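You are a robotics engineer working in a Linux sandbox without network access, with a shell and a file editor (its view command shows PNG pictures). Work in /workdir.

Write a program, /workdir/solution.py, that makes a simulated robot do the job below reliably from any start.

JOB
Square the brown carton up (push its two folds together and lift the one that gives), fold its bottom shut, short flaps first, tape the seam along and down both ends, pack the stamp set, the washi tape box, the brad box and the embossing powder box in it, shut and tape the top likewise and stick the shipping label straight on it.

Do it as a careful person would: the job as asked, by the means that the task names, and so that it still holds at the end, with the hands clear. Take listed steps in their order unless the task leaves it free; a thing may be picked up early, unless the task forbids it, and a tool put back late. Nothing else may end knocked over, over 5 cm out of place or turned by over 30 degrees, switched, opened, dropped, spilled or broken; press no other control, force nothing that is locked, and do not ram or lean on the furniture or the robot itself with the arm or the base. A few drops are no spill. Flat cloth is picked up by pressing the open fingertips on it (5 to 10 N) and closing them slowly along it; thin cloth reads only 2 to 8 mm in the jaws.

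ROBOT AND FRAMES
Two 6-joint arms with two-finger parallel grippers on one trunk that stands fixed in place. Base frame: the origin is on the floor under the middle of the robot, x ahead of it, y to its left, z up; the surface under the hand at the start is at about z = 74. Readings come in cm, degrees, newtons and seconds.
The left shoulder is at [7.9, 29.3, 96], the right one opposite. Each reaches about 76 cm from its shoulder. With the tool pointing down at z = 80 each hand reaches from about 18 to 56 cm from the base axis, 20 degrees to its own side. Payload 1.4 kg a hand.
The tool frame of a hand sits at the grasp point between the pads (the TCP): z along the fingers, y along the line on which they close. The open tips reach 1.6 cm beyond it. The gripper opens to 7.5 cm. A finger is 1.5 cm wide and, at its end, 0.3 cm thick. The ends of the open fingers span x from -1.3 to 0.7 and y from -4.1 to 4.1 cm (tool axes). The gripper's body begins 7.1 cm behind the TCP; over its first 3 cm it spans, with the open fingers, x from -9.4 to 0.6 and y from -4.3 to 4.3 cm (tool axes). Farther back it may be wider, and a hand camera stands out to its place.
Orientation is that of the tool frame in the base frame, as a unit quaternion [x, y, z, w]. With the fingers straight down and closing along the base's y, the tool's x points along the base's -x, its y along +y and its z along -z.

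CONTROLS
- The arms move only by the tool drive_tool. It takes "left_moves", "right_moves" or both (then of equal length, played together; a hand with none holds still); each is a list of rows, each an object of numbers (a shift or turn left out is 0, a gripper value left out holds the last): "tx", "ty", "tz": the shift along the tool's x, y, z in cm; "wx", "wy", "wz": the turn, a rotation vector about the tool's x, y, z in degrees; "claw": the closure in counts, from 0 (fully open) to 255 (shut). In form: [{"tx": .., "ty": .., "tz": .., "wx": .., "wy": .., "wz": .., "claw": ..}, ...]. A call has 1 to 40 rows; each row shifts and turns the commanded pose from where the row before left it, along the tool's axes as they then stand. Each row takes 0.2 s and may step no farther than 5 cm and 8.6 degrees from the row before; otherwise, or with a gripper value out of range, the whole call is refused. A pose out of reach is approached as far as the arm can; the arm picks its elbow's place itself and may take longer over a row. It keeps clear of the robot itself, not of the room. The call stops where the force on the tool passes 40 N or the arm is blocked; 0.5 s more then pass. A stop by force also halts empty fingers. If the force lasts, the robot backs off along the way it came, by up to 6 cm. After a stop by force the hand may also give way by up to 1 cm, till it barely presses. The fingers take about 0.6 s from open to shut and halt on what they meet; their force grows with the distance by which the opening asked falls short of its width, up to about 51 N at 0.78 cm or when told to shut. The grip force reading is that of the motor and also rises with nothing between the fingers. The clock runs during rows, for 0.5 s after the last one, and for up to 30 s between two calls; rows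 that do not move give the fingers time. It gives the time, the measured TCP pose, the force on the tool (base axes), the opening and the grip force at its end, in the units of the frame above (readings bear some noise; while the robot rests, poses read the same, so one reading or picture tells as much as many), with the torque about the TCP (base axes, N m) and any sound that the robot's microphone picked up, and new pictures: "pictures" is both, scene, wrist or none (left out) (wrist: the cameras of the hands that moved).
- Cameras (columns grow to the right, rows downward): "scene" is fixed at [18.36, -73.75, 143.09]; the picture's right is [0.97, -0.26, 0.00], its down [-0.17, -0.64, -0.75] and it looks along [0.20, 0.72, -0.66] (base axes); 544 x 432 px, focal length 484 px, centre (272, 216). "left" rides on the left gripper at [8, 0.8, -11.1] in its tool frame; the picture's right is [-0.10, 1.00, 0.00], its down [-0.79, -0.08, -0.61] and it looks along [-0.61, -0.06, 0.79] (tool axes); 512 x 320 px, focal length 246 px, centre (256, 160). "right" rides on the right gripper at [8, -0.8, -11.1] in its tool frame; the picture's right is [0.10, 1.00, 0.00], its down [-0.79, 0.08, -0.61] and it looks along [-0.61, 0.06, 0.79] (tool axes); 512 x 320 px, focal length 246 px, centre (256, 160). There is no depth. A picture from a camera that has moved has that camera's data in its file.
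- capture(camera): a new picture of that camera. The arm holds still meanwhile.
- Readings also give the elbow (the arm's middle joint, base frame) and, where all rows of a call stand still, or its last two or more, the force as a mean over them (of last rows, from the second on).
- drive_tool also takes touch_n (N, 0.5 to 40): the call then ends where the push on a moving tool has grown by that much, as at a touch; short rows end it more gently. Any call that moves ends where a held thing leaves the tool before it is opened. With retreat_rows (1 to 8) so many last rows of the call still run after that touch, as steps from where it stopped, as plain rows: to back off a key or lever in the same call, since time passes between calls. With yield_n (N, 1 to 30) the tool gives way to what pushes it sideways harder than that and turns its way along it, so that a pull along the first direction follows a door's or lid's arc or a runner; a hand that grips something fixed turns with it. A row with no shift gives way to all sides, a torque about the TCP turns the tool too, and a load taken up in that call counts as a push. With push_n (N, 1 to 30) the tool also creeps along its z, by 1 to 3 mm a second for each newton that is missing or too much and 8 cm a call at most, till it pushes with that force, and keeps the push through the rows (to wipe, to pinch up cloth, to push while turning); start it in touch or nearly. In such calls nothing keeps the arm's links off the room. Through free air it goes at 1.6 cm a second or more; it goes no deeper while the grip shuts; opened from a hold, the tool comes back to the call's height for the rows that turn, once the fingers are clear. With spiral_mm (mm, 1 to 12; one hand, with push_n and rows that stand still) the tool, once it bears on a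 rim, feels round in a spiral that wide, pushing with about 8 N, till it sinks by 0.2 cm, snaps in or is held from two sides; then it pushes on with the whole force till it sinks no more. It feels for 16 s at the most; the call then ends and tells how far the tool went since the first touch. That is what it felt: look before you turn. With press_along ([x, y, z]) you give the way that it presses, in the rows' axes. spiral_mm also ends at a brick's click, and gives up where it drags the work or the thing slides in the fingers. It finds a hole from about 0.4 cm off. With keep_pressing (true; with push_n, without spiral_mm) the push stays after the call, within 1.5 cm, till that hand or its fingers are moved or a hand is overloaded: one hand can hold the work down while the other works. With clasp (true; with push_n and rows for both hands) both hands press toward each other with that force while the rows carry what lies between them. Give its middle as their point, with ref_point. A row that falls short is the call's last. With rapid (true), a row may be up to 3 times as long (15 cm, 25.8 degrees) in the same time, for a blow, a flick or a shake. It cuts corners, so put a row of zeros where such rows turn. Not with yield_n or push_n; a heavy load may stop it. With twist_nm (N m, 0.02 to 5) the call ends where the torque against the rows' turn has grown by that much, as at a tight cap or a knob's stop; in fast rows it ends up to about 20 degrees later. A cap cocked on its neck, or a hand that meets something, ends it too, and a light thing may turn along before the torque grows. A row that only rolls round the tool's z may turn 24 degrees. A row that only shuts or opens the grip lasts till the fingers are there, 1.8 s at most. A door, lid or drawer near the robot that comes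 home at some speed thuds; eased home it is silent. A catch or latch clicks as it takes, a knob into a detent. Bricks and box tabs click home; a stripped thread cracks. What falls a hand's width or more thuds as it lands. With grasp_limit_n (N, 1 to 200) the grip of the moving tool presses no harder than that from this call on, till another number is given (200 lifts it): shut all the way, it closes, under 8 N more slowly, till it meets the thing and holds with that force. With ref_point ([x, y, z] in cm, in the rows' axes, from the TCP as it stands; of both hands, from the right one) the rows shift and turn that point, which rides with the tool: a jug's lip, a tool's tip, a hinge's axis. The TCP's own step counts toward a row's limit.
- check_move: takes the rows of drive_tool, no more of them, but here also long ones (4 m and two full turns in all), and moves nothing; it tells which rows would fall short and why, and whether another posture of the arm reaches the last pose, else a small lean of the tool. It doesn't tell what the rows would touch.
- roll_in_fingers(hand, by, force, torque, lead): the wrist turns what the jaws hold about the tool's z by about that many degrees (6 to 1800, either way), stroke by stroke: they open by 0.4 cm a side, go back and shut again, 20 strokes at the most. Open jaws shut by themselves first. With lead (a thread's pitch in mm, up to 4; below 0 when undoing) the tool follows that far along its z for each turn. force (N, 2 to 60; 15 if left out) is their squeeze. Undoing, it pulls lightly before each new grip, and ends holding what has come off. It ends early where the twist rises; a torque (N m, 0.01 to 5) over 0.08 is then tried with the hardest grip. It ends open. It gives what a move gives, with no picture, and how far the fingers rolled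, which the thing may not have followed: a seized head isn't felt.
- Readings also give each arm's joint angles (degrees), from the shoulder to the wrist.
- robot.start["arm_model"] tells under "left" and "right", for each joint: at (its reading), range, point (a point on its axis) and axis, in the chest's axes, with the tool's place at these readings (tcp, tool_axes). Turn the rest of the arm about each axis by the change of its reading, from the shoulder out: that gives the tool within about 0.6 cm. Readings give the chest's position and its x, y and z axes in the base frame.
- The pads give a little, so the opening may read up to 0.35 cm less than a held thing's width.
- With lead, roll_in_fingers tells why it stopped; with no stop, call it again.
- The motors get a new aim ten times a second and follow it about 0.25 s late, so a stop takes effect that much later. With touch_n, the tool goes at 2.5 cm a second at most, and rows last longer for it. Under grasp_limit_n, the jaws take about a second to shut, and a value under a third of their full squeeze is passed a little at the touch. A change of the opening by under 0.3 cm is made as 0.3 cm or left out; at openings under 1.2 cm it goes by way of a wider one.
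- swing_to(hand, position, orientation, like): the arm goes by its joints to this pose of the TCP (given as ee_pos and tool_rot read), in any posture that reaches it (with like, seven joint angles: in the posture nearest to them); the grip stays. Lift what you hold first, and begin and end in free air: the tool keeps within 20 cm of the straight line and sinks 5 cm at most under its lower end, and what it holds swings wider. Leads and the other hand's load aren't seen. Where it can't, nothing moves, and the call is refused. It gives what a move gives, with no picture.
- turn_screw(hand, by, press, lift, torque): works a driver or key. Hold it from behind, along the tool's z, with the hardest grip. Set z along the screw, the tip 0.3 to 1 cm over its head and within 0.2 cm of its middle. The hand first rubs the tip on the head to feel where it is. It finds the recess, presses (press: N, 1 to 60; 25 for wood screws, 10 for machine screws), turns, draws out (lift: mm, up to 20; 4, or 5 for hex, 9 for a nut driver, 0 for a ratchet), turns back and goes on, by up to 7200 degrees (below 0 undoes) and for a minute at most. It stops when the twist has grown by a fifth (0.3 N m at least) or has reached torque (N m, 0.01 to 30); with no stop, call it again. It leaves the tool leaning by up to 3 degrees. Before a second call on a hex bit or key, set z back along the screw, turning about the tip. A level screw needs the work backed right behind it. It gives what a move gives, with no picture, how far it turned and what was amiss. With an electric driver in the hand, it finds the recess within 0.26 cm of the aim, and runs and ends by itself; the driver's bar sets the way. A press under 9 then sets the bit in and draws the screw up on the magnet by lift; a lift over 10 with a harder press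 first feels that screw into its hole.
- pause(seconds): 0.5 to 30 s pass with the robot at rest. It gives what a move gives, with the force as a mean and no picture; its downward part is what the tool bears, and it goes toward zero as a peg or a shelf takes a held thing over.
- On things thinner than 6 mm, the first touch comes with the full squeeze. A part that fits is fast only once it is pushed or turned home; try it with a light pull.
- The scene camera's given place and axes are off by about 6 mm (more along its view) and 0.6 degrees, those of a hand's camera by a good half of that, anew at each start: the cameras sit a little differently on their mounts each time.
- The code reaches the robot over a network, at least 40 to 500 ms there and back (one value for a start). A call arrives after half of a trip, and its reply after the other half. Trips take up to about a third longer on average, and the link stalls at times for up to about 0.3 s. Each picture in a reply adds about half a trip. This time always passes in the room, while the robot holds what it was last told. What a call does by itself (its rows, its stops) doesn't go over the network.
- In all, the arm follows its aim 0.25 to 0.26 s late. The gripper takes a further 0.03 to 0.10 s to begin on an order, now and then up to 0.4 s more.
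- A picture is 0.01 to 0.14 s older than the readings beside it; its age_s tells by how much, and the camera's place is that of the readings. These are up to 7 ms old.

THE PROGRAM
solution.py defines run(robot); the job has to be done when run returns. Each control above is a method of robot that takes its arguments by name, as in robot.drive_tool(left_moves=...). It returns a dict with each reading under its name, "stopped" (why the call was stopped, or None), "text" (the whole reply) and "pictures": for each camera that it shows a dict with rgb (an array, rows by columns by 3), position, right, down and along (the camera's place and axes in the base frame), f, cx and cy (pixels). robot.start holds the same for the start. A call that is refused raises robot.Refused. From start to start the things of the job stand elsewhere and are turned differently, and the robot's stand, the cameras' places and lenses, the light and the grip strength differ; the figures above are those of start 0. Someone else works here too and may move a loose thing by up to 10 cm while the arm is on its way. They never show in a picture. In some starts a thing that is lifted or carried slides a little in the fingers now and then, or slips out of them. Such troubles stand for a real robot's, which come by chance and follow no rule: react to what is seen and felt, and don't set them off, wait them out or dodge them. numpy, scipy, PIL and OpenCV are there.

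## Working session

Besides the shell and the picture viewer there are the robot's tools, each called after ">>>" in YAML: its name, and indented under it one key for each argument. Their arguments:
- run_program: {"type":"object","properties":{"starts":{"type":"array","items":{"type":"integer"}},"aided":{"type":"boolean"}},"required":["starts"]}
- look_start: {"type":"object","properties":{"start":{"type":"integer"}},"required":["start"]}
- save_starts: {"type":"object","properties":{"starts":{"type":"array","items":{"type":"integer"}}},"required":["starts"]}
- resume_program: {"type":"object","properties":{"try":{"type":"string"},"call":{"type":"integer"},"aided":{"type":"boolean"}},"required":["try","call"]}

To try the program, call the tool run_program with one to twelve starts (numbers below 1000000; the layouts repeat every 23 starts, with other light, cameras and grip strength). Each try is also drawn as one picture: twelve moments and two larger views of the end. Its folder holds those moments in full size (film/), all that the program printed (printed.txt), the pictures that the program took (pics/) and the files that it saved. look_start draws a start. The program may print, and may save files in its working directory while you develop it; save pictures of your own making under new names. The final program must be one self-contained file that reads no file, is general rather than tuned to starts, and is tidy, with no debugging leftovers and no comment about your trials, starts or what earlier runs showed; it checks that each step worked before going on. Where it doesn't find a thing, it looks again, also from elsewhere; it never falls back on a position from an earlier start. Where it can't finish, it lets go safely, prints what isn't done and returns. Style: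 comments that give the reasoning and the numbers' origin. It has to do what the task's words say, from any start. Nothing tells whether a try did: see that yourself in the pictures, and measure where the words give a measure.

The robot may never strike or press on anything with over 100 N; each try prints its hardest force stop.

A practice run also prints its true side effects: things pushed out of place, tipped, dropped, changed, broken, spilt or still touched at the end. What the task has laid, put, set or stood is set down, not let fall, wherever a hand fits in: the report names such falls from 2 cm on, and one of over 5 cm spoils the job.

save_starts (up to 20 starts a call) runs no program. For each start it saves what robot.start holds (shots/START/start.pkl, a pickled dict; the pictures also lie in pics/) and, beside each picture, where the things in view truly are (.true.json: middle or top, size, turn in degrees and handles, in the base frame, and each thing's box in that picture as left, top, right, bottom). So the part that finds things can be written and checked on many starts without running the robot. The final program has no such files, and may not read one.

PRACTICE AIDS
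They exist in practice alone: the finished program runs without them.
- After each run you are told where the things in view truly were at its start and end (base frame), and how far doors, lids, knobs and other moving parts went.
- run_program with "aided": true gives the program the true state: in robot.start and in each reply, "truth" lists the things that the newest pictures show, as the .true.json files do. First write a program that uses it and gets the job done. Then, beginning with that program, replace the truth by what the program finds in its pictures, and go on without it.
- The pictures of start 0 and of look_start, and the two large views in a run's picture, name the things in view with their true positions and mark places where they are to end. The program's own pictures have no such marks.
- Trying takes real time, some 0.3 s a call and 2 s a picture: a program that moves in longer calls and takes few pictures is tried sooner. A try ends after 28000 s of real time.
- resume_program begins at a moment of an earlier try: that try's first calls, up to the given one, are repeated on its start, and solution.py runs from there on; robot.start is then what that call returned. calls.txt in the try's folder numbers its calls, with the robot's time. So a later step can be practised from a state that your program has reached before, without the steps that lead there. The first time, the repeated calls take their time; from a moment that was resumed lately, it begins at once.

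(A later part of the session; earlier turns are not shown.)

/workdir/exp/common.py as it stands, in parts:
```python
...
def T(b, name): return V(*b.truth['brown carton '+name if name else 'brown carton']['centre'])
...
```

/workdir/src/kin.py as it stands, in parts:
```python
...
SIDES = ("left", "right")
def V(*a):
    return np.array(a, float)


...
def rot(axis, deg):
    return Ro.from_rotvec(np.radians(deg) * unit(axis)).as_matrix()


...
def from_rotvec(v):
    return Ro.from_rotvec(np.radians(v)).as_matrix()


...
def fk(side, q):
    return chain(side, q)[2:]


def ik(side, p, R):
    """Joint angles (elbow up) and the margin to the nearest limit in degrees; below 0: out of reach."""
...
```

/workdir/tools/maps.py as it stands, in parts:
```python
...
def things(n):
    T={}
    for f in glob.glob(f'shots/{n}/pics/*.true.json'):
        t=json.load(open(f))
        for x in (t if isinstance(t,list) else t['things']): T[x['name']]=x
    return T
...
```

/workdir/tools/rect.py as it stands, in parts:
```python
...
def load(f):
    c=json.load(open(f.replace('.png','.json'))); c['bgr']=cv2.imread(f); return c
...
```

View /workdir/v/m.png

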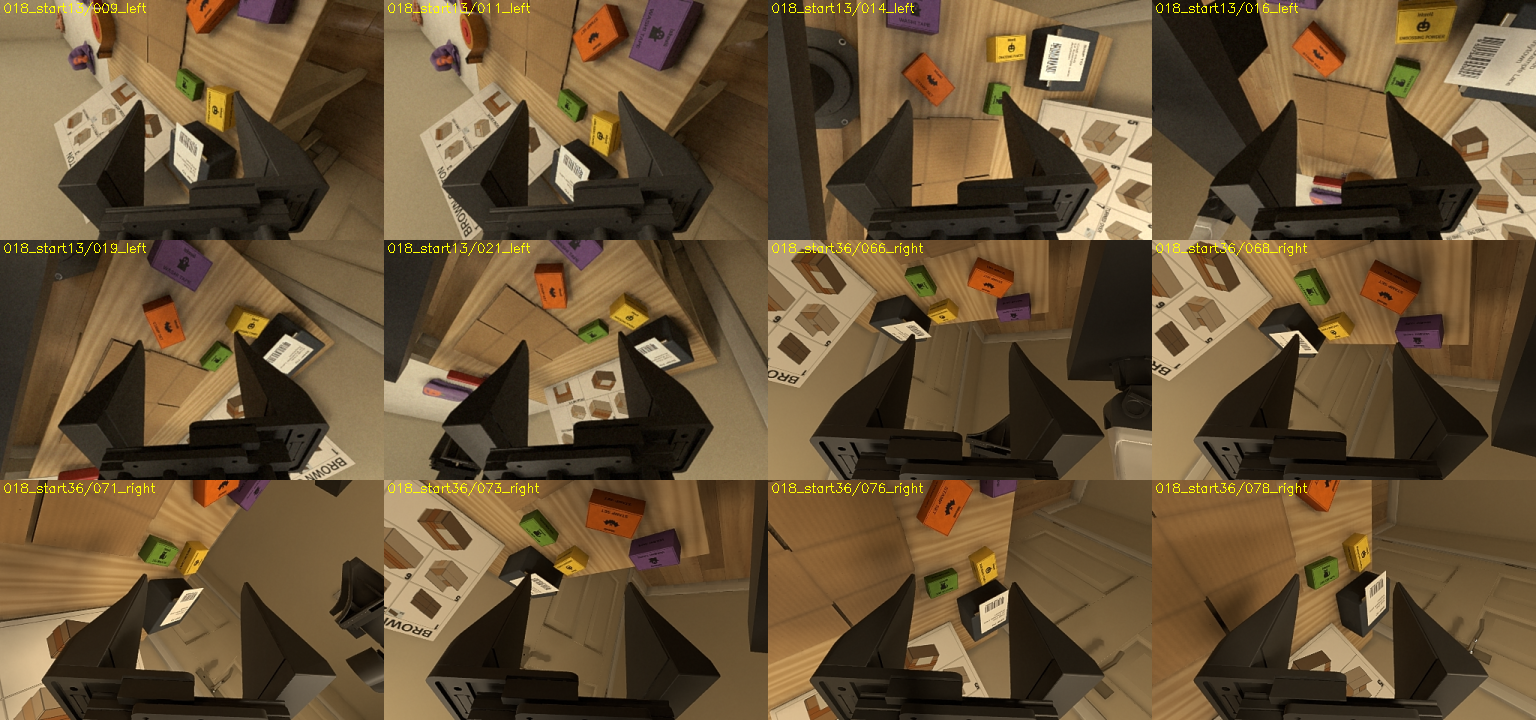

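```bash
cd /workdir && cat > tools/truecam.py <<'E'
import sys,pickle,itertools; sys.path.insert(0,'/workdir/src')
from kin import *
np.set_printoptions(precision=2,suppress=True,linewidth=200)
S8=np.array(list(itertools.product((-.5,.5),repeat=3)))
ITEMS=('stamp set','washi tape box','brad box','embossing powder box')
def corners(t): return V(*t['centre'])+(S8*t['size'])@rot(Z,t['yaw']).T
def camR(c):
    u,_,v=np.linalg.svd(np.column_stack([c['right'],c['down'],c['along']])); return u@v
def masks(rgb):
    f=cv2.GaussianBlur(rgb.astype('f4'),(0,0),.7)+4
    a=np.log(f[...,0]/f[...,1]); b=np.log(f[...,2]/f[...,1])
    return dict(zip(ITEMS,((a>.62)&(b<-.55)&(f[...,0]>60),(b>.1)&(a>.25),(a<.0)&(b<-.5),(b<-1.05)&(a<.45)&(a>.1))))
def project(P,p,R,c):
    D=(P-p)@R; return D[:,:2]/D[:,2:]*c['f']+[c['cx']-.5,c['cy']-.5]
def fitcam(c,T):
    p0,R0=V(*c['position']),camR(c); M=masks(c['rgb']); H,W=c['rgb'].shape[:2]; ob=[]
    dark=cv2.dilate((c['rgb'].max(2)<55).astype('u1'),np.ones((5,5)))
    for n in ITEMS:
        if n not in T: continue
        P=corners(T[n]); u=project(P,p0,R0,c); A=cv2.contourArea(cv2.convexHull(u.astype('f4')))
        k,lab,st,ce=cv2.connectedComponentsWithStats(cv2.morphologyEx(M[n].astype('u1'),cv2.MORPH_OPEN,np.ones((2,2))))
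        best=[(np.linalg.norm(ce[i]-u.mean(0)),i) for i in range(1,k) if .4*A<st[i,4]<1.6*A]
        if not best or min(best)[0]>50: continue
        m=(lab==min(best)[1]).astype('u1'); ct=max(cv2.findContours(m,cv2.RETR_EXTERNAL,cv2.CHAIN_APPROX_NONE)[0],key=len)[:,0]
        ct=ct[(ct[:,0]>1)&(ct[:,1]>1)&(ct[:,0]<W-2)&(ct[:,1]<H-2)]; ct=ct[dark[ct[:,1],ct[:,0]]==0]
        if len(ct)>25: ob.append((P,ct[::2].astype(float)))
    if len(ob)<3: return
    def res(x):
        r=[]
        for P,ct in ob:
            h=cv2.convexHull(project(P,p0+x[:3],from_rotvec(x[3:6])@R0,c).astype('f4'),returnPoints=False)[:,0]
            u=project(P,p0+x[:3],from_rotvec(x[3:6])@R0,c)[h]; e=np.roll(u,-1,0)-u; nn=np.c_[e[:,1],-e[:,0]]/np.linalg.norm(e,axis=1)[:,None]
            r.append((ct@nn.T-(u*nn).sum(1)).max(1)+x[6])
        return np.concatenate(r+[x[:3]*.3])
    s=least_squares(res,np.zeros(7)); s=least_squares(res,s.x,loss='cauchy',f_scale=.8)
    return p0+s.x[:3],from_rotvec(s.x[3:6])@R0,s.x,np.median(np.abs(s.fun)),len(ob),ob
if __name__=='__main__':
    L=pickle.load(open(sys.argv[1]+'/log.pkl','rb')); T={}; out=[]
    for e in L:
        for t in e['r'].get('truth') or []: T[t['name']]=t
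        cam=e['tag']
        if cam not in('left','right'): continue
        c=e['r']['pictures'][cam]; f=fitcam(c,T)
        if f is None or f[3]>.6: continue
        p=V(*e['last'][cam+'_ee_pos']); R=Ro.from_quat(e['last'][cam+'_tool_rot']).as_matrix()
        x=f[2]; dR=from_rotvec(x[3:6]); tip=f[0]+dR@(p-V(*c['position']))-p
        q=np.array(e['last'][cam+'_joint angles'])[[0,1,3,4,5,6]]
        out.append((cam,q,p,R,c,f))
        print(e['n'],cam[0],f[4],'dcam',x[:3],'dtcp',tip,'dw',x[3:6],'tool',R.T@x[3:6],'%.2f'%f[3],np.round(q).astype(int))
    pickle.dump(out,open(sys.argv[1]+'/cams.pkl','wb'))
E
python tools/truecam.py runs/018_start13; echo;  python tools/truecam.py runs/018_start36
```

```text
8 l 3 dcam [ 0.68 -0.7   1.37] dtcp [ 0.21 -0.73  0.93] dw [ 0.27  2.92 -0.44] tool [-0.74  2.1  -1.97] 0.42 [-16  31  98  67  42 -12]
10 l 4 dcam [0.86 0.13 0.6 ] dtcp [ 0.29 -0.1   0.24] dw [-0.57  3.02 -0.97] tool [-0.22  2.83 -1.51] 0.44 [-10  16 115  56  44   2]
12 l 4 dcam [ 1.01 -0.51 -0.32] dtcp [ 0.98  0.86 -0.75] dw [ 6.84  0.09 -0.21] tool [-2.4   5.79  2.75] 0.37 [ 61  20  96  70 118  -8]
16 l 4 dcam [1.32 0.98 0.75] dtcp [ 0.71  1.65 -0.18] dw [ 4.87  3.13 -0.91] tool [-0.52  5.2   2.65] 0.32 [ 49  -7 123  52 106  -1]
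18 l 3 dcam [ 0.76 -0.26  0.59] dtcp [ 0.1   0.04 -0.47] dw [ 3.29  4.15 -0.89] tool [0.3  5.35 0.41] 0.36 [ 15 -18 120  58  76 -22]
20 l 4 dcam [ 0.33  0.71 -0.3 ] dtcp [-0.07  1.2  -0.42] dw [ 4.25  3.19 -1.11] tool [-4.87  0.56  2.31] 0.33 [ 38  14  93  70 103  68]
22 l 4 dcam [0.46 0.41 0.27] dtcp [-0.25  0.28 -0.41] dw [ 0.93  3.71 -1.7 ] tool [-1.17  4.01  0.01] 0.52 [  5  -4 111  60  65  13]
24 l 4 dcam [1.01 0.54 0.72] dtcp [0.26 0.98 0.48] dw [ 2.29  3.31 -1.15] tool [-3.11  2.79  0.13] 0.44 [24 45 69 79 78 34]
26 l 4 dcam [0.49 0.28 0.25] dtcp [-0.18  0.16 -0.54] dw [ 0.86  4.06 -1.37] tool [-1.74  4.   -0.28] 0.45 [  1 -12 131  43  66  20]
28 l 3 dcam [1.01 1.02 0.48] dtcp [ 0.47  1.61 -0.25] dw [ 4.89  3.37 -0.9 ] tool [-3.74  4.03  2.43] 0.35 [ 45  10 110  50 104  33]
30 l 4 dcam [ 0.97 -0.14  0.65] dtcp [ 0.37 -0.52  0.43] dw [-1.21  2.61 -1.17] tool [-1.32  2.4  -1.47] 0.34 [-19  26 117  49  39  30]
32 l 3 dcam [1.45 0.27 0.22] dtcp [ 1.17  1.29 -0.68] dw [ 6.71  1.62 -0.25] tool [-1.27  5.42  4.09] 0.39 [ 58   8 120  40 122  -9]
36 l 4 dcam [ 0.75 -0.27  0.71] dtcp [ 0.23 -0.7   0.54] dw [-1.42  2.25 -1.43] tool [ 0.59  2.92 -0.46] 0.35 [-24  11 106  79  52 -12]
38 l 3 dcam [ 0.24  0.27 -0.19] dtcp [-0.31  0.27 -0.7 ] dw [ 1.07  3.1  -1.15] tool [-2.59  2.31  0.11] 0.36 [  2   9 128  28  69  38]
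42 l 3 dcam [ 0.49 -0.6   0.67] dtcp [-0.03 -0.52  0.06] dw [ 1.13  3.17 -0.52] tool [-1.43  2.64 -1.61] 0.50 [ -5  17 119  44  49   0]
44 l 3 dcam [1.11 0.01 0.3 ] dtcp [ 0.6   0.93 -0.19] dw [ 5.96  2.95 -0.69] tool [-4.69  4.01  2.59] 0.34 [ 46  16  98  68 108  30]
46 l 4 dcam [ 0.49 -0.21  0.32] dtcp [-0.06 -0.48 -0.16] dw [-0.51  3.31 -1.3 ] tool [ 1.23  3.3  -0.72] 0.38 [-15 -10 120  66  57 -24]
48 l 3 dcam [ 1.71 -0.16  0.49] dtcp [ 1.47  1.04 -0.15] dw [ 7.16  1.15 -0.56] tool [-2.12  5.49  4.27] 0.30 [ 68  20  95  71 124   5]
50 l 4 dcam [ 0.83  0.   -0.23] dtcp [ 0.16 -0.22 -0.86] dw [-0.18  3.78 -1.15] tool [-3.01  1.87 -1.76] 0.33 [ -8  -6 156   4  46  61]
53 r 4 dcam [-1.93  1.71 -0.58] dtcp [-1.37  1.67  0.53] dw [ 3.68 -3.44 -1.97] tool [-0.8  -5.1   1.62] 0.29 [ 50   5 116  27  91  23]
55 r 4 dcam [-2.82  1.85 -1.01] dtcp [-1.98  2.03  0.17] dw [ 3.88 -4.35 -2.1 ] tool [ 3.07 -5.21  1.35] 0.43 [ 48  -4 108  49  88 -16]
57 r 4 dcam [-2.63  1.77 -1.61] dtcp [-1.9   2.02 -0.48] dw [ 4.53 -3.15 -2.21] tool [ 1.77 -4.31  3.69] 0.32 [ 64  19  93  49 112  -3]
59 r 4 dcam [-2.07  0.49 -0.32] dtcp [-1.21  0.37  0.33] dw [ 0.82 -5.01 -2.04] tool [ 1.78 -4.68 -2.2 ] 0.27 [ 18  37  79  58  45 -10]
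61 r 4 dcam [-2.54  1.89 -1.58] dtcp [-1.88  2.02 -0.35] dw [ 4.58 -3.4  -2.12] tool [ 1.16 -5.01  3.25] 0.36 [ 62  13 102  41 108   6]
63 r 3 dcam [-2.23  1.17 -1.79] dtcp [-1.22  1.33 -0.63] dw [ 3.63 -5.49 -2.39] tool [-4.66 -5.22  0.27] 0.53 [41 17 99 43 76 56]
65 r 3 dcam [-2.26  0.51 -0.88] dtcp [-1.26  0.47 -0.01] dw [ 1.56 -4.95 -1.99] tool [-2.51 -4.41 -2.27] 0.39 [20 28 97 41 46 38]
67 r 4 dcam [-2.5   1.6  -0.88] dtcp [-1.48  1.76  0.13] dw [ 3.25 -4.61 -2.58] tool [ 3.28 -5.16  1.05] 0.37 [ 40   2 104  53  78 -20]
69 r 3 dcam [-2.36  0.4  -1.15] dtcp [-1.32  0.85 -0.34] dw [ 3.68 -5.23 -1.76] tool [-6.53 -0.89 -0.74] 0.44 [ 37   3 118  32  71  91]
71 r 3 dcam [-2.41  0.33 -1.04] dtcp [-1.25  0.27 -0.36] dw [ 1.02 -5.07 -2.21] tool [-2.45 -4.69 -1.93] 0.58 [13 34 78 70 47 28]
73 r 3 dcam [-2.    1.03 -1.47] dtcp [-1.08  0.97 -0.29] dw [ 2.63 -5.18 -2.31] tool [-3.35 -5.07 -1.45] 0.41 [ 25   2 121  30  56  42]
75 r 4 dcam [-2.06  1.74 -1.7 ] dtcp [-1.48  1.9  -0.73] dw [ 4.39 -3.48 -2.1 ] tool [-1.53 -4.47  3.67] 0.37 [ 61  49  48  72 110  35]
77 r 4 dcam [-2.62  1.68 -1.94] dtcp [-1.88  1.95 -0.77] dw [ 4.79 -3.21 -2.29] tool [ 1.46 -4.7   3.78] 0.37 [ 66  25  88  50 111   2]
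79 r 3 dcam [-3.21  0.45 -1.59] dtcp [-1.86  0.33 -0.92] dw [ 0.61 -6.12 -2.41] tool [-2.15 -5.12 -3.57] 0.48 [ 8 41 70 80 36 21]
81 r 3 dcam [-1.67  0.49 -0.73] dtcp [-0.93  0.68  0.27] dw [ 3.43 -4.35 -1.73] tool [-5.18 -2.57 -0.52] 0.34 [ 34   1 129  16  68  70]
83 r 4 dcam [-2.45  1.77 -1.69] dtcp [-1.7   1.98 -0.57] dw [ 4.46 -3.34 -2.36] tool [ 0.91 -4.76  3.62] 0.41 [ 62  24  87  52 108   7]
87 r 4 dcam [-2.21  0.87 -1.08] dtcp [-1.03  0.91 -0.41] dw [ 1.27 -5.25 -1.94] tool [-1.47 -5.31 -1.59] 0.43 [24 37 74 70 54 25]
89 r 4 dcam [-2.99  1.53 -1.67] dtcp [-1.93  1.97 -0.64] dw [ 4.16 -4.24 -2.48] tool [ 2.95 -5.26  2.26] 0.36 [ 55  24  72  71  91 -14]
91 r 4 dcam [-3.2   2.16 -1.8 ] dtcp [-2.36  2.35 -0.52] dw [ 4.58 -3.87 -2.41] tool [ 2.27 -5.48  2.55] 0.39 [59 -1 96 59 98 -3]
95 r 4 dcam [-1.92  1.34 -1.22] dtcp [-0.97  1.41 -0.19] dw [ 3.09 -4.5  -2.52] tool [-2.   -5.63  0.61] 0.43 [40 18 96 48 73 31]

8 l 3 dcam [ 0.5  -0.87  1.29] dtcp [ 0.08 -1.    0.98] dw [-0.41  2.61 -0.53] tool [-0.03  2.1  -1.69] 0.39 [-16  31  99  67  42 -12]
10 l 4 dcam [ 0.92 -0.31  0.98] dtcp [ 0.31 -0.49  0.54] dw [-0.45  3.41 -0.79] tool [-0.37  2.94 -1.92] 0.41 [-11  16 115  56  44   2]
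12 l 4 dcam [1.37 0.56 0.39] dtcp [ 1.01  1.6  -0.13] dw [ 5.22  1.68 -0.27] tool [-0.37  4.77  2.7 ] 0.36 [ 61  20  96  70 118  -8]
14 l 3 dcam [0.62 0.12 0.76] dtcp [-0.06  0.59  0.27] dw [ 2.96  3.48 -0.74] tool [ 2.86  3.6  -0.53] 0.40 [ 20  24  82  75  74 -59]
16 l 4 dcam [0.88 0.74 0.43] dtcp [ 0.33  1.46 -0.49] dw [ 5.02  2.86 -0.75] tool [-0.86  5.18  2.52] 0.32 [ 48  -7 123  52 106  -2]
18 l 3 dcam [-0.   -0.27  0.04] dtcp [-0.54 -0.02 -0.86] dw [ 2.61  3.6  -0.58] tool [0.38 4.47 0.09] 0.39 [ 14 -19 120  58  76 -22]
20 l 4 dcam [ 0.56  0.16 -0.34] dtcp [ 0.1   0.69 -0.49] dw [ 4.3   3.42 -0.88] tool [-5.08  0.73  2.17] 0.36 [ 38  14  93  70 104  68]
22 l 4 dcam [ 0.51 -0.36  0.46] dtcp [-0.23 -0.34 -0.32] dw [ 1.2   4.16 -1.06] tool [-1.58  4.11 -0.72] 0.41 [  5  -4 111  60  65  13]
24 l 4 dcam [0.99 0.14 0.84] dtcp [0.2  0.55 0.58] dw [ 2.09  3.43 -1.05] tool [-2.92  2.95  0.07] 0.37 [24 45 69 79 78 34]
26 l 4 dcam [ 0.44 -0.3   0.31] dtcp [-0.22 -0.39 -0.5 ] dw [ 0.81  4.18 -1.11] tool [-1.76  3.99 -0.58] 0.40 [  1 -12 131  43  65  19]
28 l 3 dcam [0.58 0.44 0.49] dtcp [ 0.05  1.11 -0.24] dw [ 5.25  3.27 -0.82] tool [-4.12  3.99  2.46] 0.29 [ 44   9 110  51 104  33]
30 l 4 dcam [ 1.26 -0.52  1.01] dtcp [ 0.63 -0.86  0.76] dw [-1.23  2.94 -0.87] tool [-1.32  2.34 -1.92] 0.41 [-19  25 118  48  39  30]
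32 l 3 dcam [1.17 1.11 0.01] dtcp [ 0.84  1.86 -0.78] dw [ 4.98  1.9  -0.22] tool [-0.31  4.28  3.18] 0.26 [ 58   8 120  40 122  -9]
36 l 4 dcam [ 0.94 -0.7   1.  ] dtcp [ 0.36 -1.12  0.76] dw [-1.53  2.78 -1.25] tool [ 0.61  3.21 -0.95] 0.40 [-24  11 106  79  52 -12]
38 l 3 dcam [0.69 0.03 0.3 ] dtcp [-0.07 -0.07 -0.39] dw [ 0.21  4.24 -0.86] tool [-2.46  3.48 -0.79] 0.25 [  3   9 129  28  68  38]
40 l 3 dcam [1.32 0.46 0.61] dtcp [0.39 0.27 0.15] dw [-0.36  4.33 -0.97] tool [-1.7   3.73 -1.73] 0.43 [ 6 34 97 48 54 36]
42 l 3 dcam [ 0.4  -0.63  0.75] dtcp [-0.15 -0.67  0.2 ] dw [ 0.36  3.37 -0.64] tool [-0.7   2.92 -1.69] 0.40 [ -5  17 118  44  49   1]
44 l 4 dcam [0.83 0.21 0.45] dtcp [ 0.29  0.96 -0.08] dw [ 5.13  3.14 -0.77] tool [-3.83  3.94  2.56] 0.34 [ 46  15  98  67 108  30]
46 l 4 dcam [ 0.41 -0.57  0.43] dtcp [-0.16 -0.83 -0.1 ] dw [-0.76  3.78 -1.01] tool [ 1.42  3.5  -1.26] 0.41 [-15 -10 120  66  57 -24]
48 l 3 dcam [1.37 0.85 0.74] dtcp [1.06 1.75 0.14] dw [ 5.56  1.52 -0.64] tool [-1.08  4.37  3.66] 0.27 [ 68  20  95  70 124   4]
50 l 4 dcam [ 1.05 -0.34 -0.07] dtcp [ 0.43 -0.59 -0.66] dw [-0.57  3.58 -0.9 ] tool [-2.55  1.89 -1.95] 0.33 [ -8  -6 156   4  46  61]
53 r 4 dcam [-1.11  1.42 -1.02] dtcp [-0.64  1.42 -0.05] dw [ 3.7  -2.65 -1.8 ] tool [-1.17 -4.39  1.8 ] 0.25 [ 50   5 116  27  91  23]
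55 r 4 dcam [-1.57  1.66 -1.3 ] dtcp [-0.88  1.87 -0.25] dw [ 3.76 -3.32 -1.8 ] tool [ 2.14 -4.67  1.4 ] 0.24 [ 48  -4 108  49  87 -16]
57 r 4 dcam [-1.7   1.44 -2.02] dtcp [-1.04  1.71 -0.94] dw [ 4.68 -2.64 -2.2 ] tool [ 1.24 -4.21  3.79] 0.19 [ 64  19  93  49 111  -3]
59 r 4 dcam [-1.4   0.67 -1.16] dtcp [-0.71  0.6  -0.59] dw [ 0.84 -4.22 -1.58] tool [ 1.34 -3.9  -2.01] 0.26 [ 18  37  79  58  44 -10]
61 r 4 dcam [-1.42  1.51 -1.51] dtcp [-0.91  1.66 -0.52] dw [ 4.28 -2.21 -1.91] tool [ 0.33 -4.1   3.15] 0.29 [ 62  13 101  42 108   6]
63 r 3 dcam [-1.51  0.85 -1.54] dtcp [-0.81  1.11 -0.7 ] dw [ 3.4  -3.68 -1.64] tool [-4.06 -3.34  0.29] 0.26 [41 17 99 42 76 55]
65 r 3 dcam [-1.68  0.56 -1.34] dtcp [-0.92  0.62 -0.59] dw [ 1.59 -3.96 -1.29] tool [-2.27 -3.24 -2.07] 0.24 [19 27 97 40 46 37]
67 r 4 dcam [-1.35  1.44 -1.3 ] dtcp [-0.51  1.61 -0.41] dw [ 3.11 -3.59 -2.22] tool [ 2.37 -4.54  1.11] 0.26 [ 40   2 104  54  78 -19]
69 r 3 dcam [-2.    0.21 -1.22] dtcp [-1.19  0.79 -0.58] dw [ 3.94 -4.04 -1.32] tool [-5.78  0.14 -0.45] 0.28 [ 37   3 118  32  70  91]
71 r 3 dcam [-1.95  0.31 -1.87] dtcp [-0.98  0.37 -1.24] dw [ 1.33 -4.41 -1.61] tool [-2.42 -3.74 -1.98] 0.29 [12 34 77 71 47 27]
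73 r 3 dcam [-1.46  0.69 -1.56] dtcp [-0.74  0.74 -0.55] dw [ 2.64 -4.18 -1.64] tool [-3.22 -3.89 -1.3 ] 0.26 [ 25   2 121  30  56  42]
75 r 3 dcam [-1.08  1.49 -2.15] dtcp [-0.61  1.55 -1.41] dw [ 3.78 -2.53 -2.2 ] tool [-1.37 -3.35  3.52] 0.27 [ 61  50  46  73 110  35]
77 r 4 dcam [-1.57  1.34 -1.94] dtcp [-0.98  1.63 -0.94] dw [ 4.62 -2.22 -2.1 ] tool [ 0.64 -4.1   3.67] 0.28 [ 66  25  88  50 111   2]
79 r 3 dcam [-2.37  0.42 -1.92] dtcp [-1.36  0.42 -1.36] dw [ 0.72 -4.9  -1.36] tool [-1.68 -3.62 -3.25] 0.23 [ 8 41 71 80 36 21]
81 r 3 dcam [-1.38  0.44 -1.09] dtcp [-0.77  0.71 -0.23] dw [ 3.46 -3.6  -1.32] tool [-4.83 -1.8  -0.41] 0.25 [ 34   1 129  16  68  70]
83 r 4 dcam [-1.54  1.31 -1.9 ] dtcp [-0.91  1.54 -0.89] dw [ 4.56 -2.51 -2.28] tool [ 0.21 -4.34  3.66] 0.25 [ 62  24  87  52 108   7]
85 r 3 dcam [-1.44  1.16 -1.75] dtcp [-0.76  1.36 -0.85] dw [ 3.75 -3.25 -2.09] tool [-1.22 -4.63  2.44] 0.28 [50 48 48 71 95 22]
87 r 4 dcam [-1.92  0.63 -1.89] dtcp [-0.93  0.76 -1.26] dw [ 1.65 -4.37 -1.69] tool [-1.82 -4.4  -1.41] 0.27 [24 37 73 70 54 26]
89 r 4 dcam [-1.91  1.36 -2.04] dtcp [-1.02  1.78 -1.12] dw [ 3.95 -3.29 -2.31] tool [ 2.13 -4.73  2.21] 0.26 [ 55  24  72  71  91 -14]
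91 r 4 dcam [-2.02  1.92 -1.8 ] dtcp [-1.34  2.11 -0.7 ] dw [ 4.24 -2.87 -2.14] tool [ 1.46 -4.75  2.47] 0.26 [59 -1 96 60 98 -3]
93 r 3 dcam [-1.66  0.68 -1.44] dtcp [-0.78  0.78 -0.75] dw [ 1.81 -3.99 -1.68] tool [-1.85 -4.27 -0.58] 0.28 [30 41 70 61 63 32]
95 r 4 dcam [-1.33  0.98 -1.61] dtcp [-0.56  1.11 -0.74] dw [ 3.11 -3.48 -2.2 ] tool [-2.23 -4.6   0.7 ] 0.25 [39 18 97 48 73 32]
```

```bash
cd /workdir && cat > tools/fitkin.py <<'E'
import sys; sys.path.insert(0,'/workdir/tools')
from truecam import *
def model(side,q,c,x):
    # x: 6 joint offsets, 3 cam rot (tool axes), 3 cam shift, 3 base rot, 3 base shift, 6 joint gains
    p,R=fk(side,q); p1,R1=fk(side,q+x[:6]+x[18:24]*(q-V(20,15,100,55,85,10))/100)
    cp=R.T@(V(*c['position'])-p)+x[9:12]; cR=from_rotvec(x[6:9])@R.T@camR(c)
    o=V(6,30 if side=='left' else -30,96); B=from_rotvec(x[12:15])
    return o+B@(p1+R1@cp-o)+x[15:18], B@R1@cR
def res(x,data,side):
    r=[]
    for cam,q,p,R,c,f in data:
        pp,RR=model(side,q,c,x)
        for P,ct in f[5]: r.append((project(P,pp,RR,c)-project(P,f[0],f[1],c)).mean(0))
    return np.concatenate(r)
if __name__=='__main__':
  for run in sys.argv[1:]:
    D=pickle.load(open(run+'/cams.pkl','rb'))
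    for side in SIDES:
        data=[d for d in D if d[0]==side]
        for name,sg in (('joints',[5]*6+[.4]*3+[.25]*3+[1e-3]*12),('+base',[5]*6+[.4]*3+[.25]*3+[1]*6+[1e-3]*6),('+gain',[5]*6+[.4]*3+[.25]*3+[1]*6+[3]*6)):
            s=least_squares(lambda x:np.r_[res(x,data,side),x/np.array(sg)],np.zeros(24),loss='soft_l1')
            print(run[-7:],side,name,'rms %.2f'%s.fun[:-24].std(),'dq',s.x[:6],'cam',s.x[6:9],s.x[9:12],*(['base',s.x[12:18]] if name!='joints' else []),*(['gain',s.x[18:]] if name=='+gain' else []))
E
python tools/fitkin.py runs/018_start13 runs/018_start36
```

```text
start13 left joints rms 3.00 dq [-1.47 -2.12 -0.18  4.36  0.01 -2.49] cam [-0.15  0.16 -0.04] [-0.23  0.08  1.83]
start13 left +base rms 0.73 dq [ 0.02 -0.14  1.13  4.31 -0.23 -1.39] cam [ 0.03  0.33 -0.09] [-0.14  0.26 -0.34] base [ 0.55 -1.26  0.    2.08 -0.29 -0.67]
start13 left +gain rms 0.63 dq [-0.    1.42 -0.22  4.64 -0.15 -1.4 ] cam [ 0.12  0.25 -0.1 ] [-0.11  0.29 -0.07] base [ 0.59 -1.55  0.    1.62 -0.2  -0.31] gain [-0.58 -1.91 -0.8  -1.4  -0.33 -0.11]
start13 right joints rms 1.52 dq [ 1.27  1.29 -0.55 -3.46 -0.28  2.28] cam [-0.03 -2.13 -0.01] [ 1.28  0.02 -0.48]
start13 right +base rms 0.60 dq [-0.59  1.76  0.37 -6.18 -0.88  1.99] cam [ 0.21 -0.1  -0.05] [-0.11  0.15  0.1 ] base [-0.25 -2.14 -0.03 -3.01 -0.26 -0.09]
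start13 right +gain rms 0.49 dq [-0.4   1.09  0.81 -5.75 -0.99  2.  ] cam [ 0.21 -0.29 -0.05] [-0.06  0.13 -0.06] base [-0.09 -2.45 -0.02 -2.7   0.17 -0.6 ] gain [-0.94 -0.85 -1.71 -1.66 -1.42 -0.19]
start36 left joints rms 3.13 dq [-1.62 -2.47  0.23  3.8  -0.02 -2.16] cam [0.23 0.39 0.07] [ 0.01 -0.09  1.88]
start36 left +base rms 0.65 dq [-0.14  0.15  1.13  4.17 -0.18 -1.12] cam [0.13 0.35 0.06] [ 0.14 -0.08 -0.35] base [ 0.57 -1.28  0.01  2.14 -0.42 -0.58]
start36 left +gain rms 0.59 dq [-0.23  1.43  0.08  4.59 -0.11 -1.24] cam [0.2  0.24 0.04] [ 0.17 -0.05 -0.08] base [ 0.45 -1.78  0.01  1.78 -0.4  -0.39] gain [-0.46 -1.76 -0.94 -1.45 -0.74 -0.25]
start36 right joints rms 1.45 dq [ 1.14  1.56 -0.83 -3.35 -0.36  2.07] cam [-0.29 -1.45  0.14] [ 1.04 -0.55 -0.04]
start36 right +base rms 0.62 dq [-0.41  0.97  0.19 -5.64 -0.91  1.69] cam [0.29 0.12 0.1 ] [-0.09 -0.19  0.8 ] base [-0.33 -1.07 -0.02 -2.45 -0.48  0.07]
start36 right +gain rms 0.52 dq [-0.28  0.19  1.35 -5.9  -1.05  1.63] cam [ 0.25 -0.04  0.11] [-0.07 -0.24  0.32] base [-0.27 -1.29 -0.01 -2.07  0.15 -0.42] gain [-1.   -0.98 -1.95 -1.35 -0.97 -0.21]
```

```bash
cd /workdir && cat > /tmp/a.py <<'E'
import sys; sys.path.insert(0,'/workdir/tools')
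from fitkin import *
from maps import things
XS={}
for side in SIDES:
    data=[d for run in ('runs/018_start13','runs/018_start36') for d in pickle.load(open(run+'/cams.pkl','rb')) if d[0]==side]
    sg=[5]*6+[.4]*3+[.25]*3+[1]*6+[3]*6
    XS[side]=least_squares(lambda x:np.r_[res(x,data,side),x/np.array(sg)],np.zeros(24),loss='soft_l1').x
for n in range(23):
    S=pickle.load(open(f'shots/{n}/start.pkl','rb')); T=things(n)
    for cam in SIDES:
        c=S['pictures'][cam]; f=fitcam(c,T)
        if f is None or f[3]>.6: continue
        q=np.array(S[cam+'_joint angles'])[[0,1,3,4,5,6]]
        pp,RR=model(cam,q,c,XS[cam])
        r=np.array([(project(P,pp,RR,c)-project(P,f[0],f[1],c)).mean(0) for P,ct in f[5]])
        r0=np.array([(project(P,V(*c['position']),camR(c),c)-project(P,f[0],f[1],c)).mean(0) for P,ct in f[5]])
        print(n,cam,f[4],'dw',f[2][3:6],'raw px',r0.mean(0),'left px',r.mean(0))
E
python /tmp/a.py
```

```text
0 right 3 dw [ 0.78 -3.88 -0.46] raw px [4.42 4.99] left px [ -4.09 -12.85]
1 left 4 dw [1.02 1.51 0.95] raw px [ 4.91 -7.91] left px [-11.49   4.68]
1 right 3 dw [ 0.62 -1.56 -3.57] raw px [-4.39 14.41] left px [-3.6  -4.61]
2 right 3 dw [-0.4  -3.31 -2.35] raw px [-3.58 14.66] left px [-3.91 -3.31]
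4 left 4 dw [-1.77  0.73  1.4 ] raw px [-7.9   5.41] left px [ 9.82 11.58]
6 right 4 dw [-3.31  0.96  2.46] raw px [-5.2  -0.98] left px [-18.48 -14.64]
7 right 3 dw [-1.51 -0.87  1.34] raw px [-8.21 -8.96] left px [-15.08 -26.89]
9 left 3 dw [ 1.72  2.55 -1.37] raw px [-10.14 -13.72] left px [ 8.74 -7.71]
9 right 3 dw [ 0.45  3.21 -1.42] raw px [-4.04 -9.17] left px [-12.02 -25.21]
10 left 4 dw [0.66 0.31 3.41] raw px [5.5  2.34] left px [ 0.53 15.47]
10 right 4 dw [-1.91 -1.69 -0.67] raw px [-5.19  2.84] left px [-14.51 -13.38]
11 left 3 dw [ 5.89 -1.64  1.4 ] raw px [ 17.16 -13.11] left px [35.88 -5.58]
11 right 3 dw [-1.11  0.43 -0.93] raw px [-11.05  -5.21] left px [-11.41 -22.63]
12 right 3 dw [0.61 2.12 1.7 ] raw px [ -0.71 -10.15] left px [ -9.4 -28.5]
13 left 4 dw [ 4.71  3.32 -0.77] raw px [ 14.14 -12.59] left px [2.39 0.38]
13 right 3 dw [ 3.65 -4.95 -2.67] raw px [14.2  18.28] left px [0.87 1.86]
14 left 3 dw [-0.3  -2.54  1.36] raw px [-7.9  11.57] left px [12.47 19.66]
14 right 4 dw [-2.38 -0.9  -1.34] raw px [-15.52  -4.86] left px [ -9.61 -23.39]
15 left 4 dw [0.39 1.35 2.78] raw px [ 3.91 -4.48] left px [-2.57  8.54]
16 right 3 dw [-0.35 -2.77 -0.75] raw px [-0.96  6.33] left px [ -8.58 -10.36]
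17 left 4 dw [ 0.21 -0.63 -0.96] raw px [-6.15 -2.05] left px [12.75  3.6 ]
17 right 4 dw [ 0.78  0.35 -2.5 ] raw px [-4.77  4.39] left px [ -8.79 -12.36]
18 right 3 dw [-5.1   2.95  0.77] raw px [-9.36 -4.92] left px [ -7.72 -22.81]
19 left 3 dw [-0.28 -0.61 -2.09] raw px [-4.47 -2.02] left px [-17.54   9.57]
19 right 3 dw [-1.21  2.69  0.63] raw px [-3.1  -7.28] left px [ -2.98 -25.42]
20 left 3 dw [ 2.68  2.49 -0.56] raw px [ 10.26 -13.88] left px [ 5.83 -0.38]
21 left 3 dw [-4.74 -0.27  1.21] raw px [-8.78  1.87] left px [-15.91  15.28]
21 right 3 dw [-0.58 -0.55 -3.8 ] raw px [-11.22   4.97] left px [-19.61 -13.3 ]
22 right 3 dw [-0.04 -2.56 -0.13] raw px [5.99 5.12] left px [ -2.18 -12.67]
```

```bash
cd /workdir
cat > /tmp/a.py <<'E'
import sys,pickle; sys.path.insert(0,'/workdir/src')
from kin import *
np.set_printoptions(precision=2,suppress=True,linewidth=200)
for run in ('018_start13','018_start36'):
  L=pickle.load(open(f'/workdir/runs/{run}/log.pkl','rb'))
  for s in SIDES:
    rows=[];prev=None
    for e in L:
        if e['tag']!=s: continue
        qc=ik(s,*e['cmd'][s])[0]; p=V(*e['last'][s+'_ee_pos']); R=Ro.from_quat(e['last'][s+'_tool_rot']).as_matrix(); qm=ik(s,p,R)[0]
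        if prev is not None: rows.append((qc-prev,qm-qc))
        prev=qc
    D=np.array([r[0] for r in rows]); E=np.array([r[1] for r in rows]); ok=np.abs(D)>4
    for name,m in (('+',D>4),('-',D<-4)):
        print(run,s,name,'mean',np.array([E[m[:,j],j].mean() for j in range(6)]),'sd',np.array([E[m[:,j],j].std() for j in range(6)]))
E
python /tmp/a.py
```

```text
018_start13 left + mean [-0.28 -0.57 -0.44 -0.49 -0.65 -0.33] sd [0.22 0.38 0.25 0.4  0.17 0.28]
018_start13 left - mean [0.28 0.59 0.71 0.64 0.71 0.46] sd [0.17 0.24 0.39 0.27 0.15 0.19]
018_start13 right + mean [-0.26 -0.82 -0.45 -0.43 -0.39 -0.32] sd [0.14 0.34 0.24 0.4  0.16 0.1 ]
018_start13 right - mean [0.25 0.64 0.76 0.16 0.63 0.51] sd [0.13 0.27 0.74 0.26 0.14 0.15]
018_start36 left + mean [-0.28 -0.64 -0.31 -0.61 -0.61 -0.47] sd [0.2  0.31 0.25 0.31 0.17 0.17]
018_start36 left - mean [0.17 0.55 0.89 0.46 0.6  0.5 ] sd [0.13 0.18 0.35 0.17 0.16 0.21]
018_start36 right + mean [-0.38 -0.8  -0.47 -0.27 -0.54 -0.42] sd [0.19 0.19 0.27 0.44 0.21 0.14]
018_start36 right - mean [0.12 0.65 0.51 0.05 0.44 0.37] sd [0.15 0.24 0.55 0.35 0.22 0.15]
```

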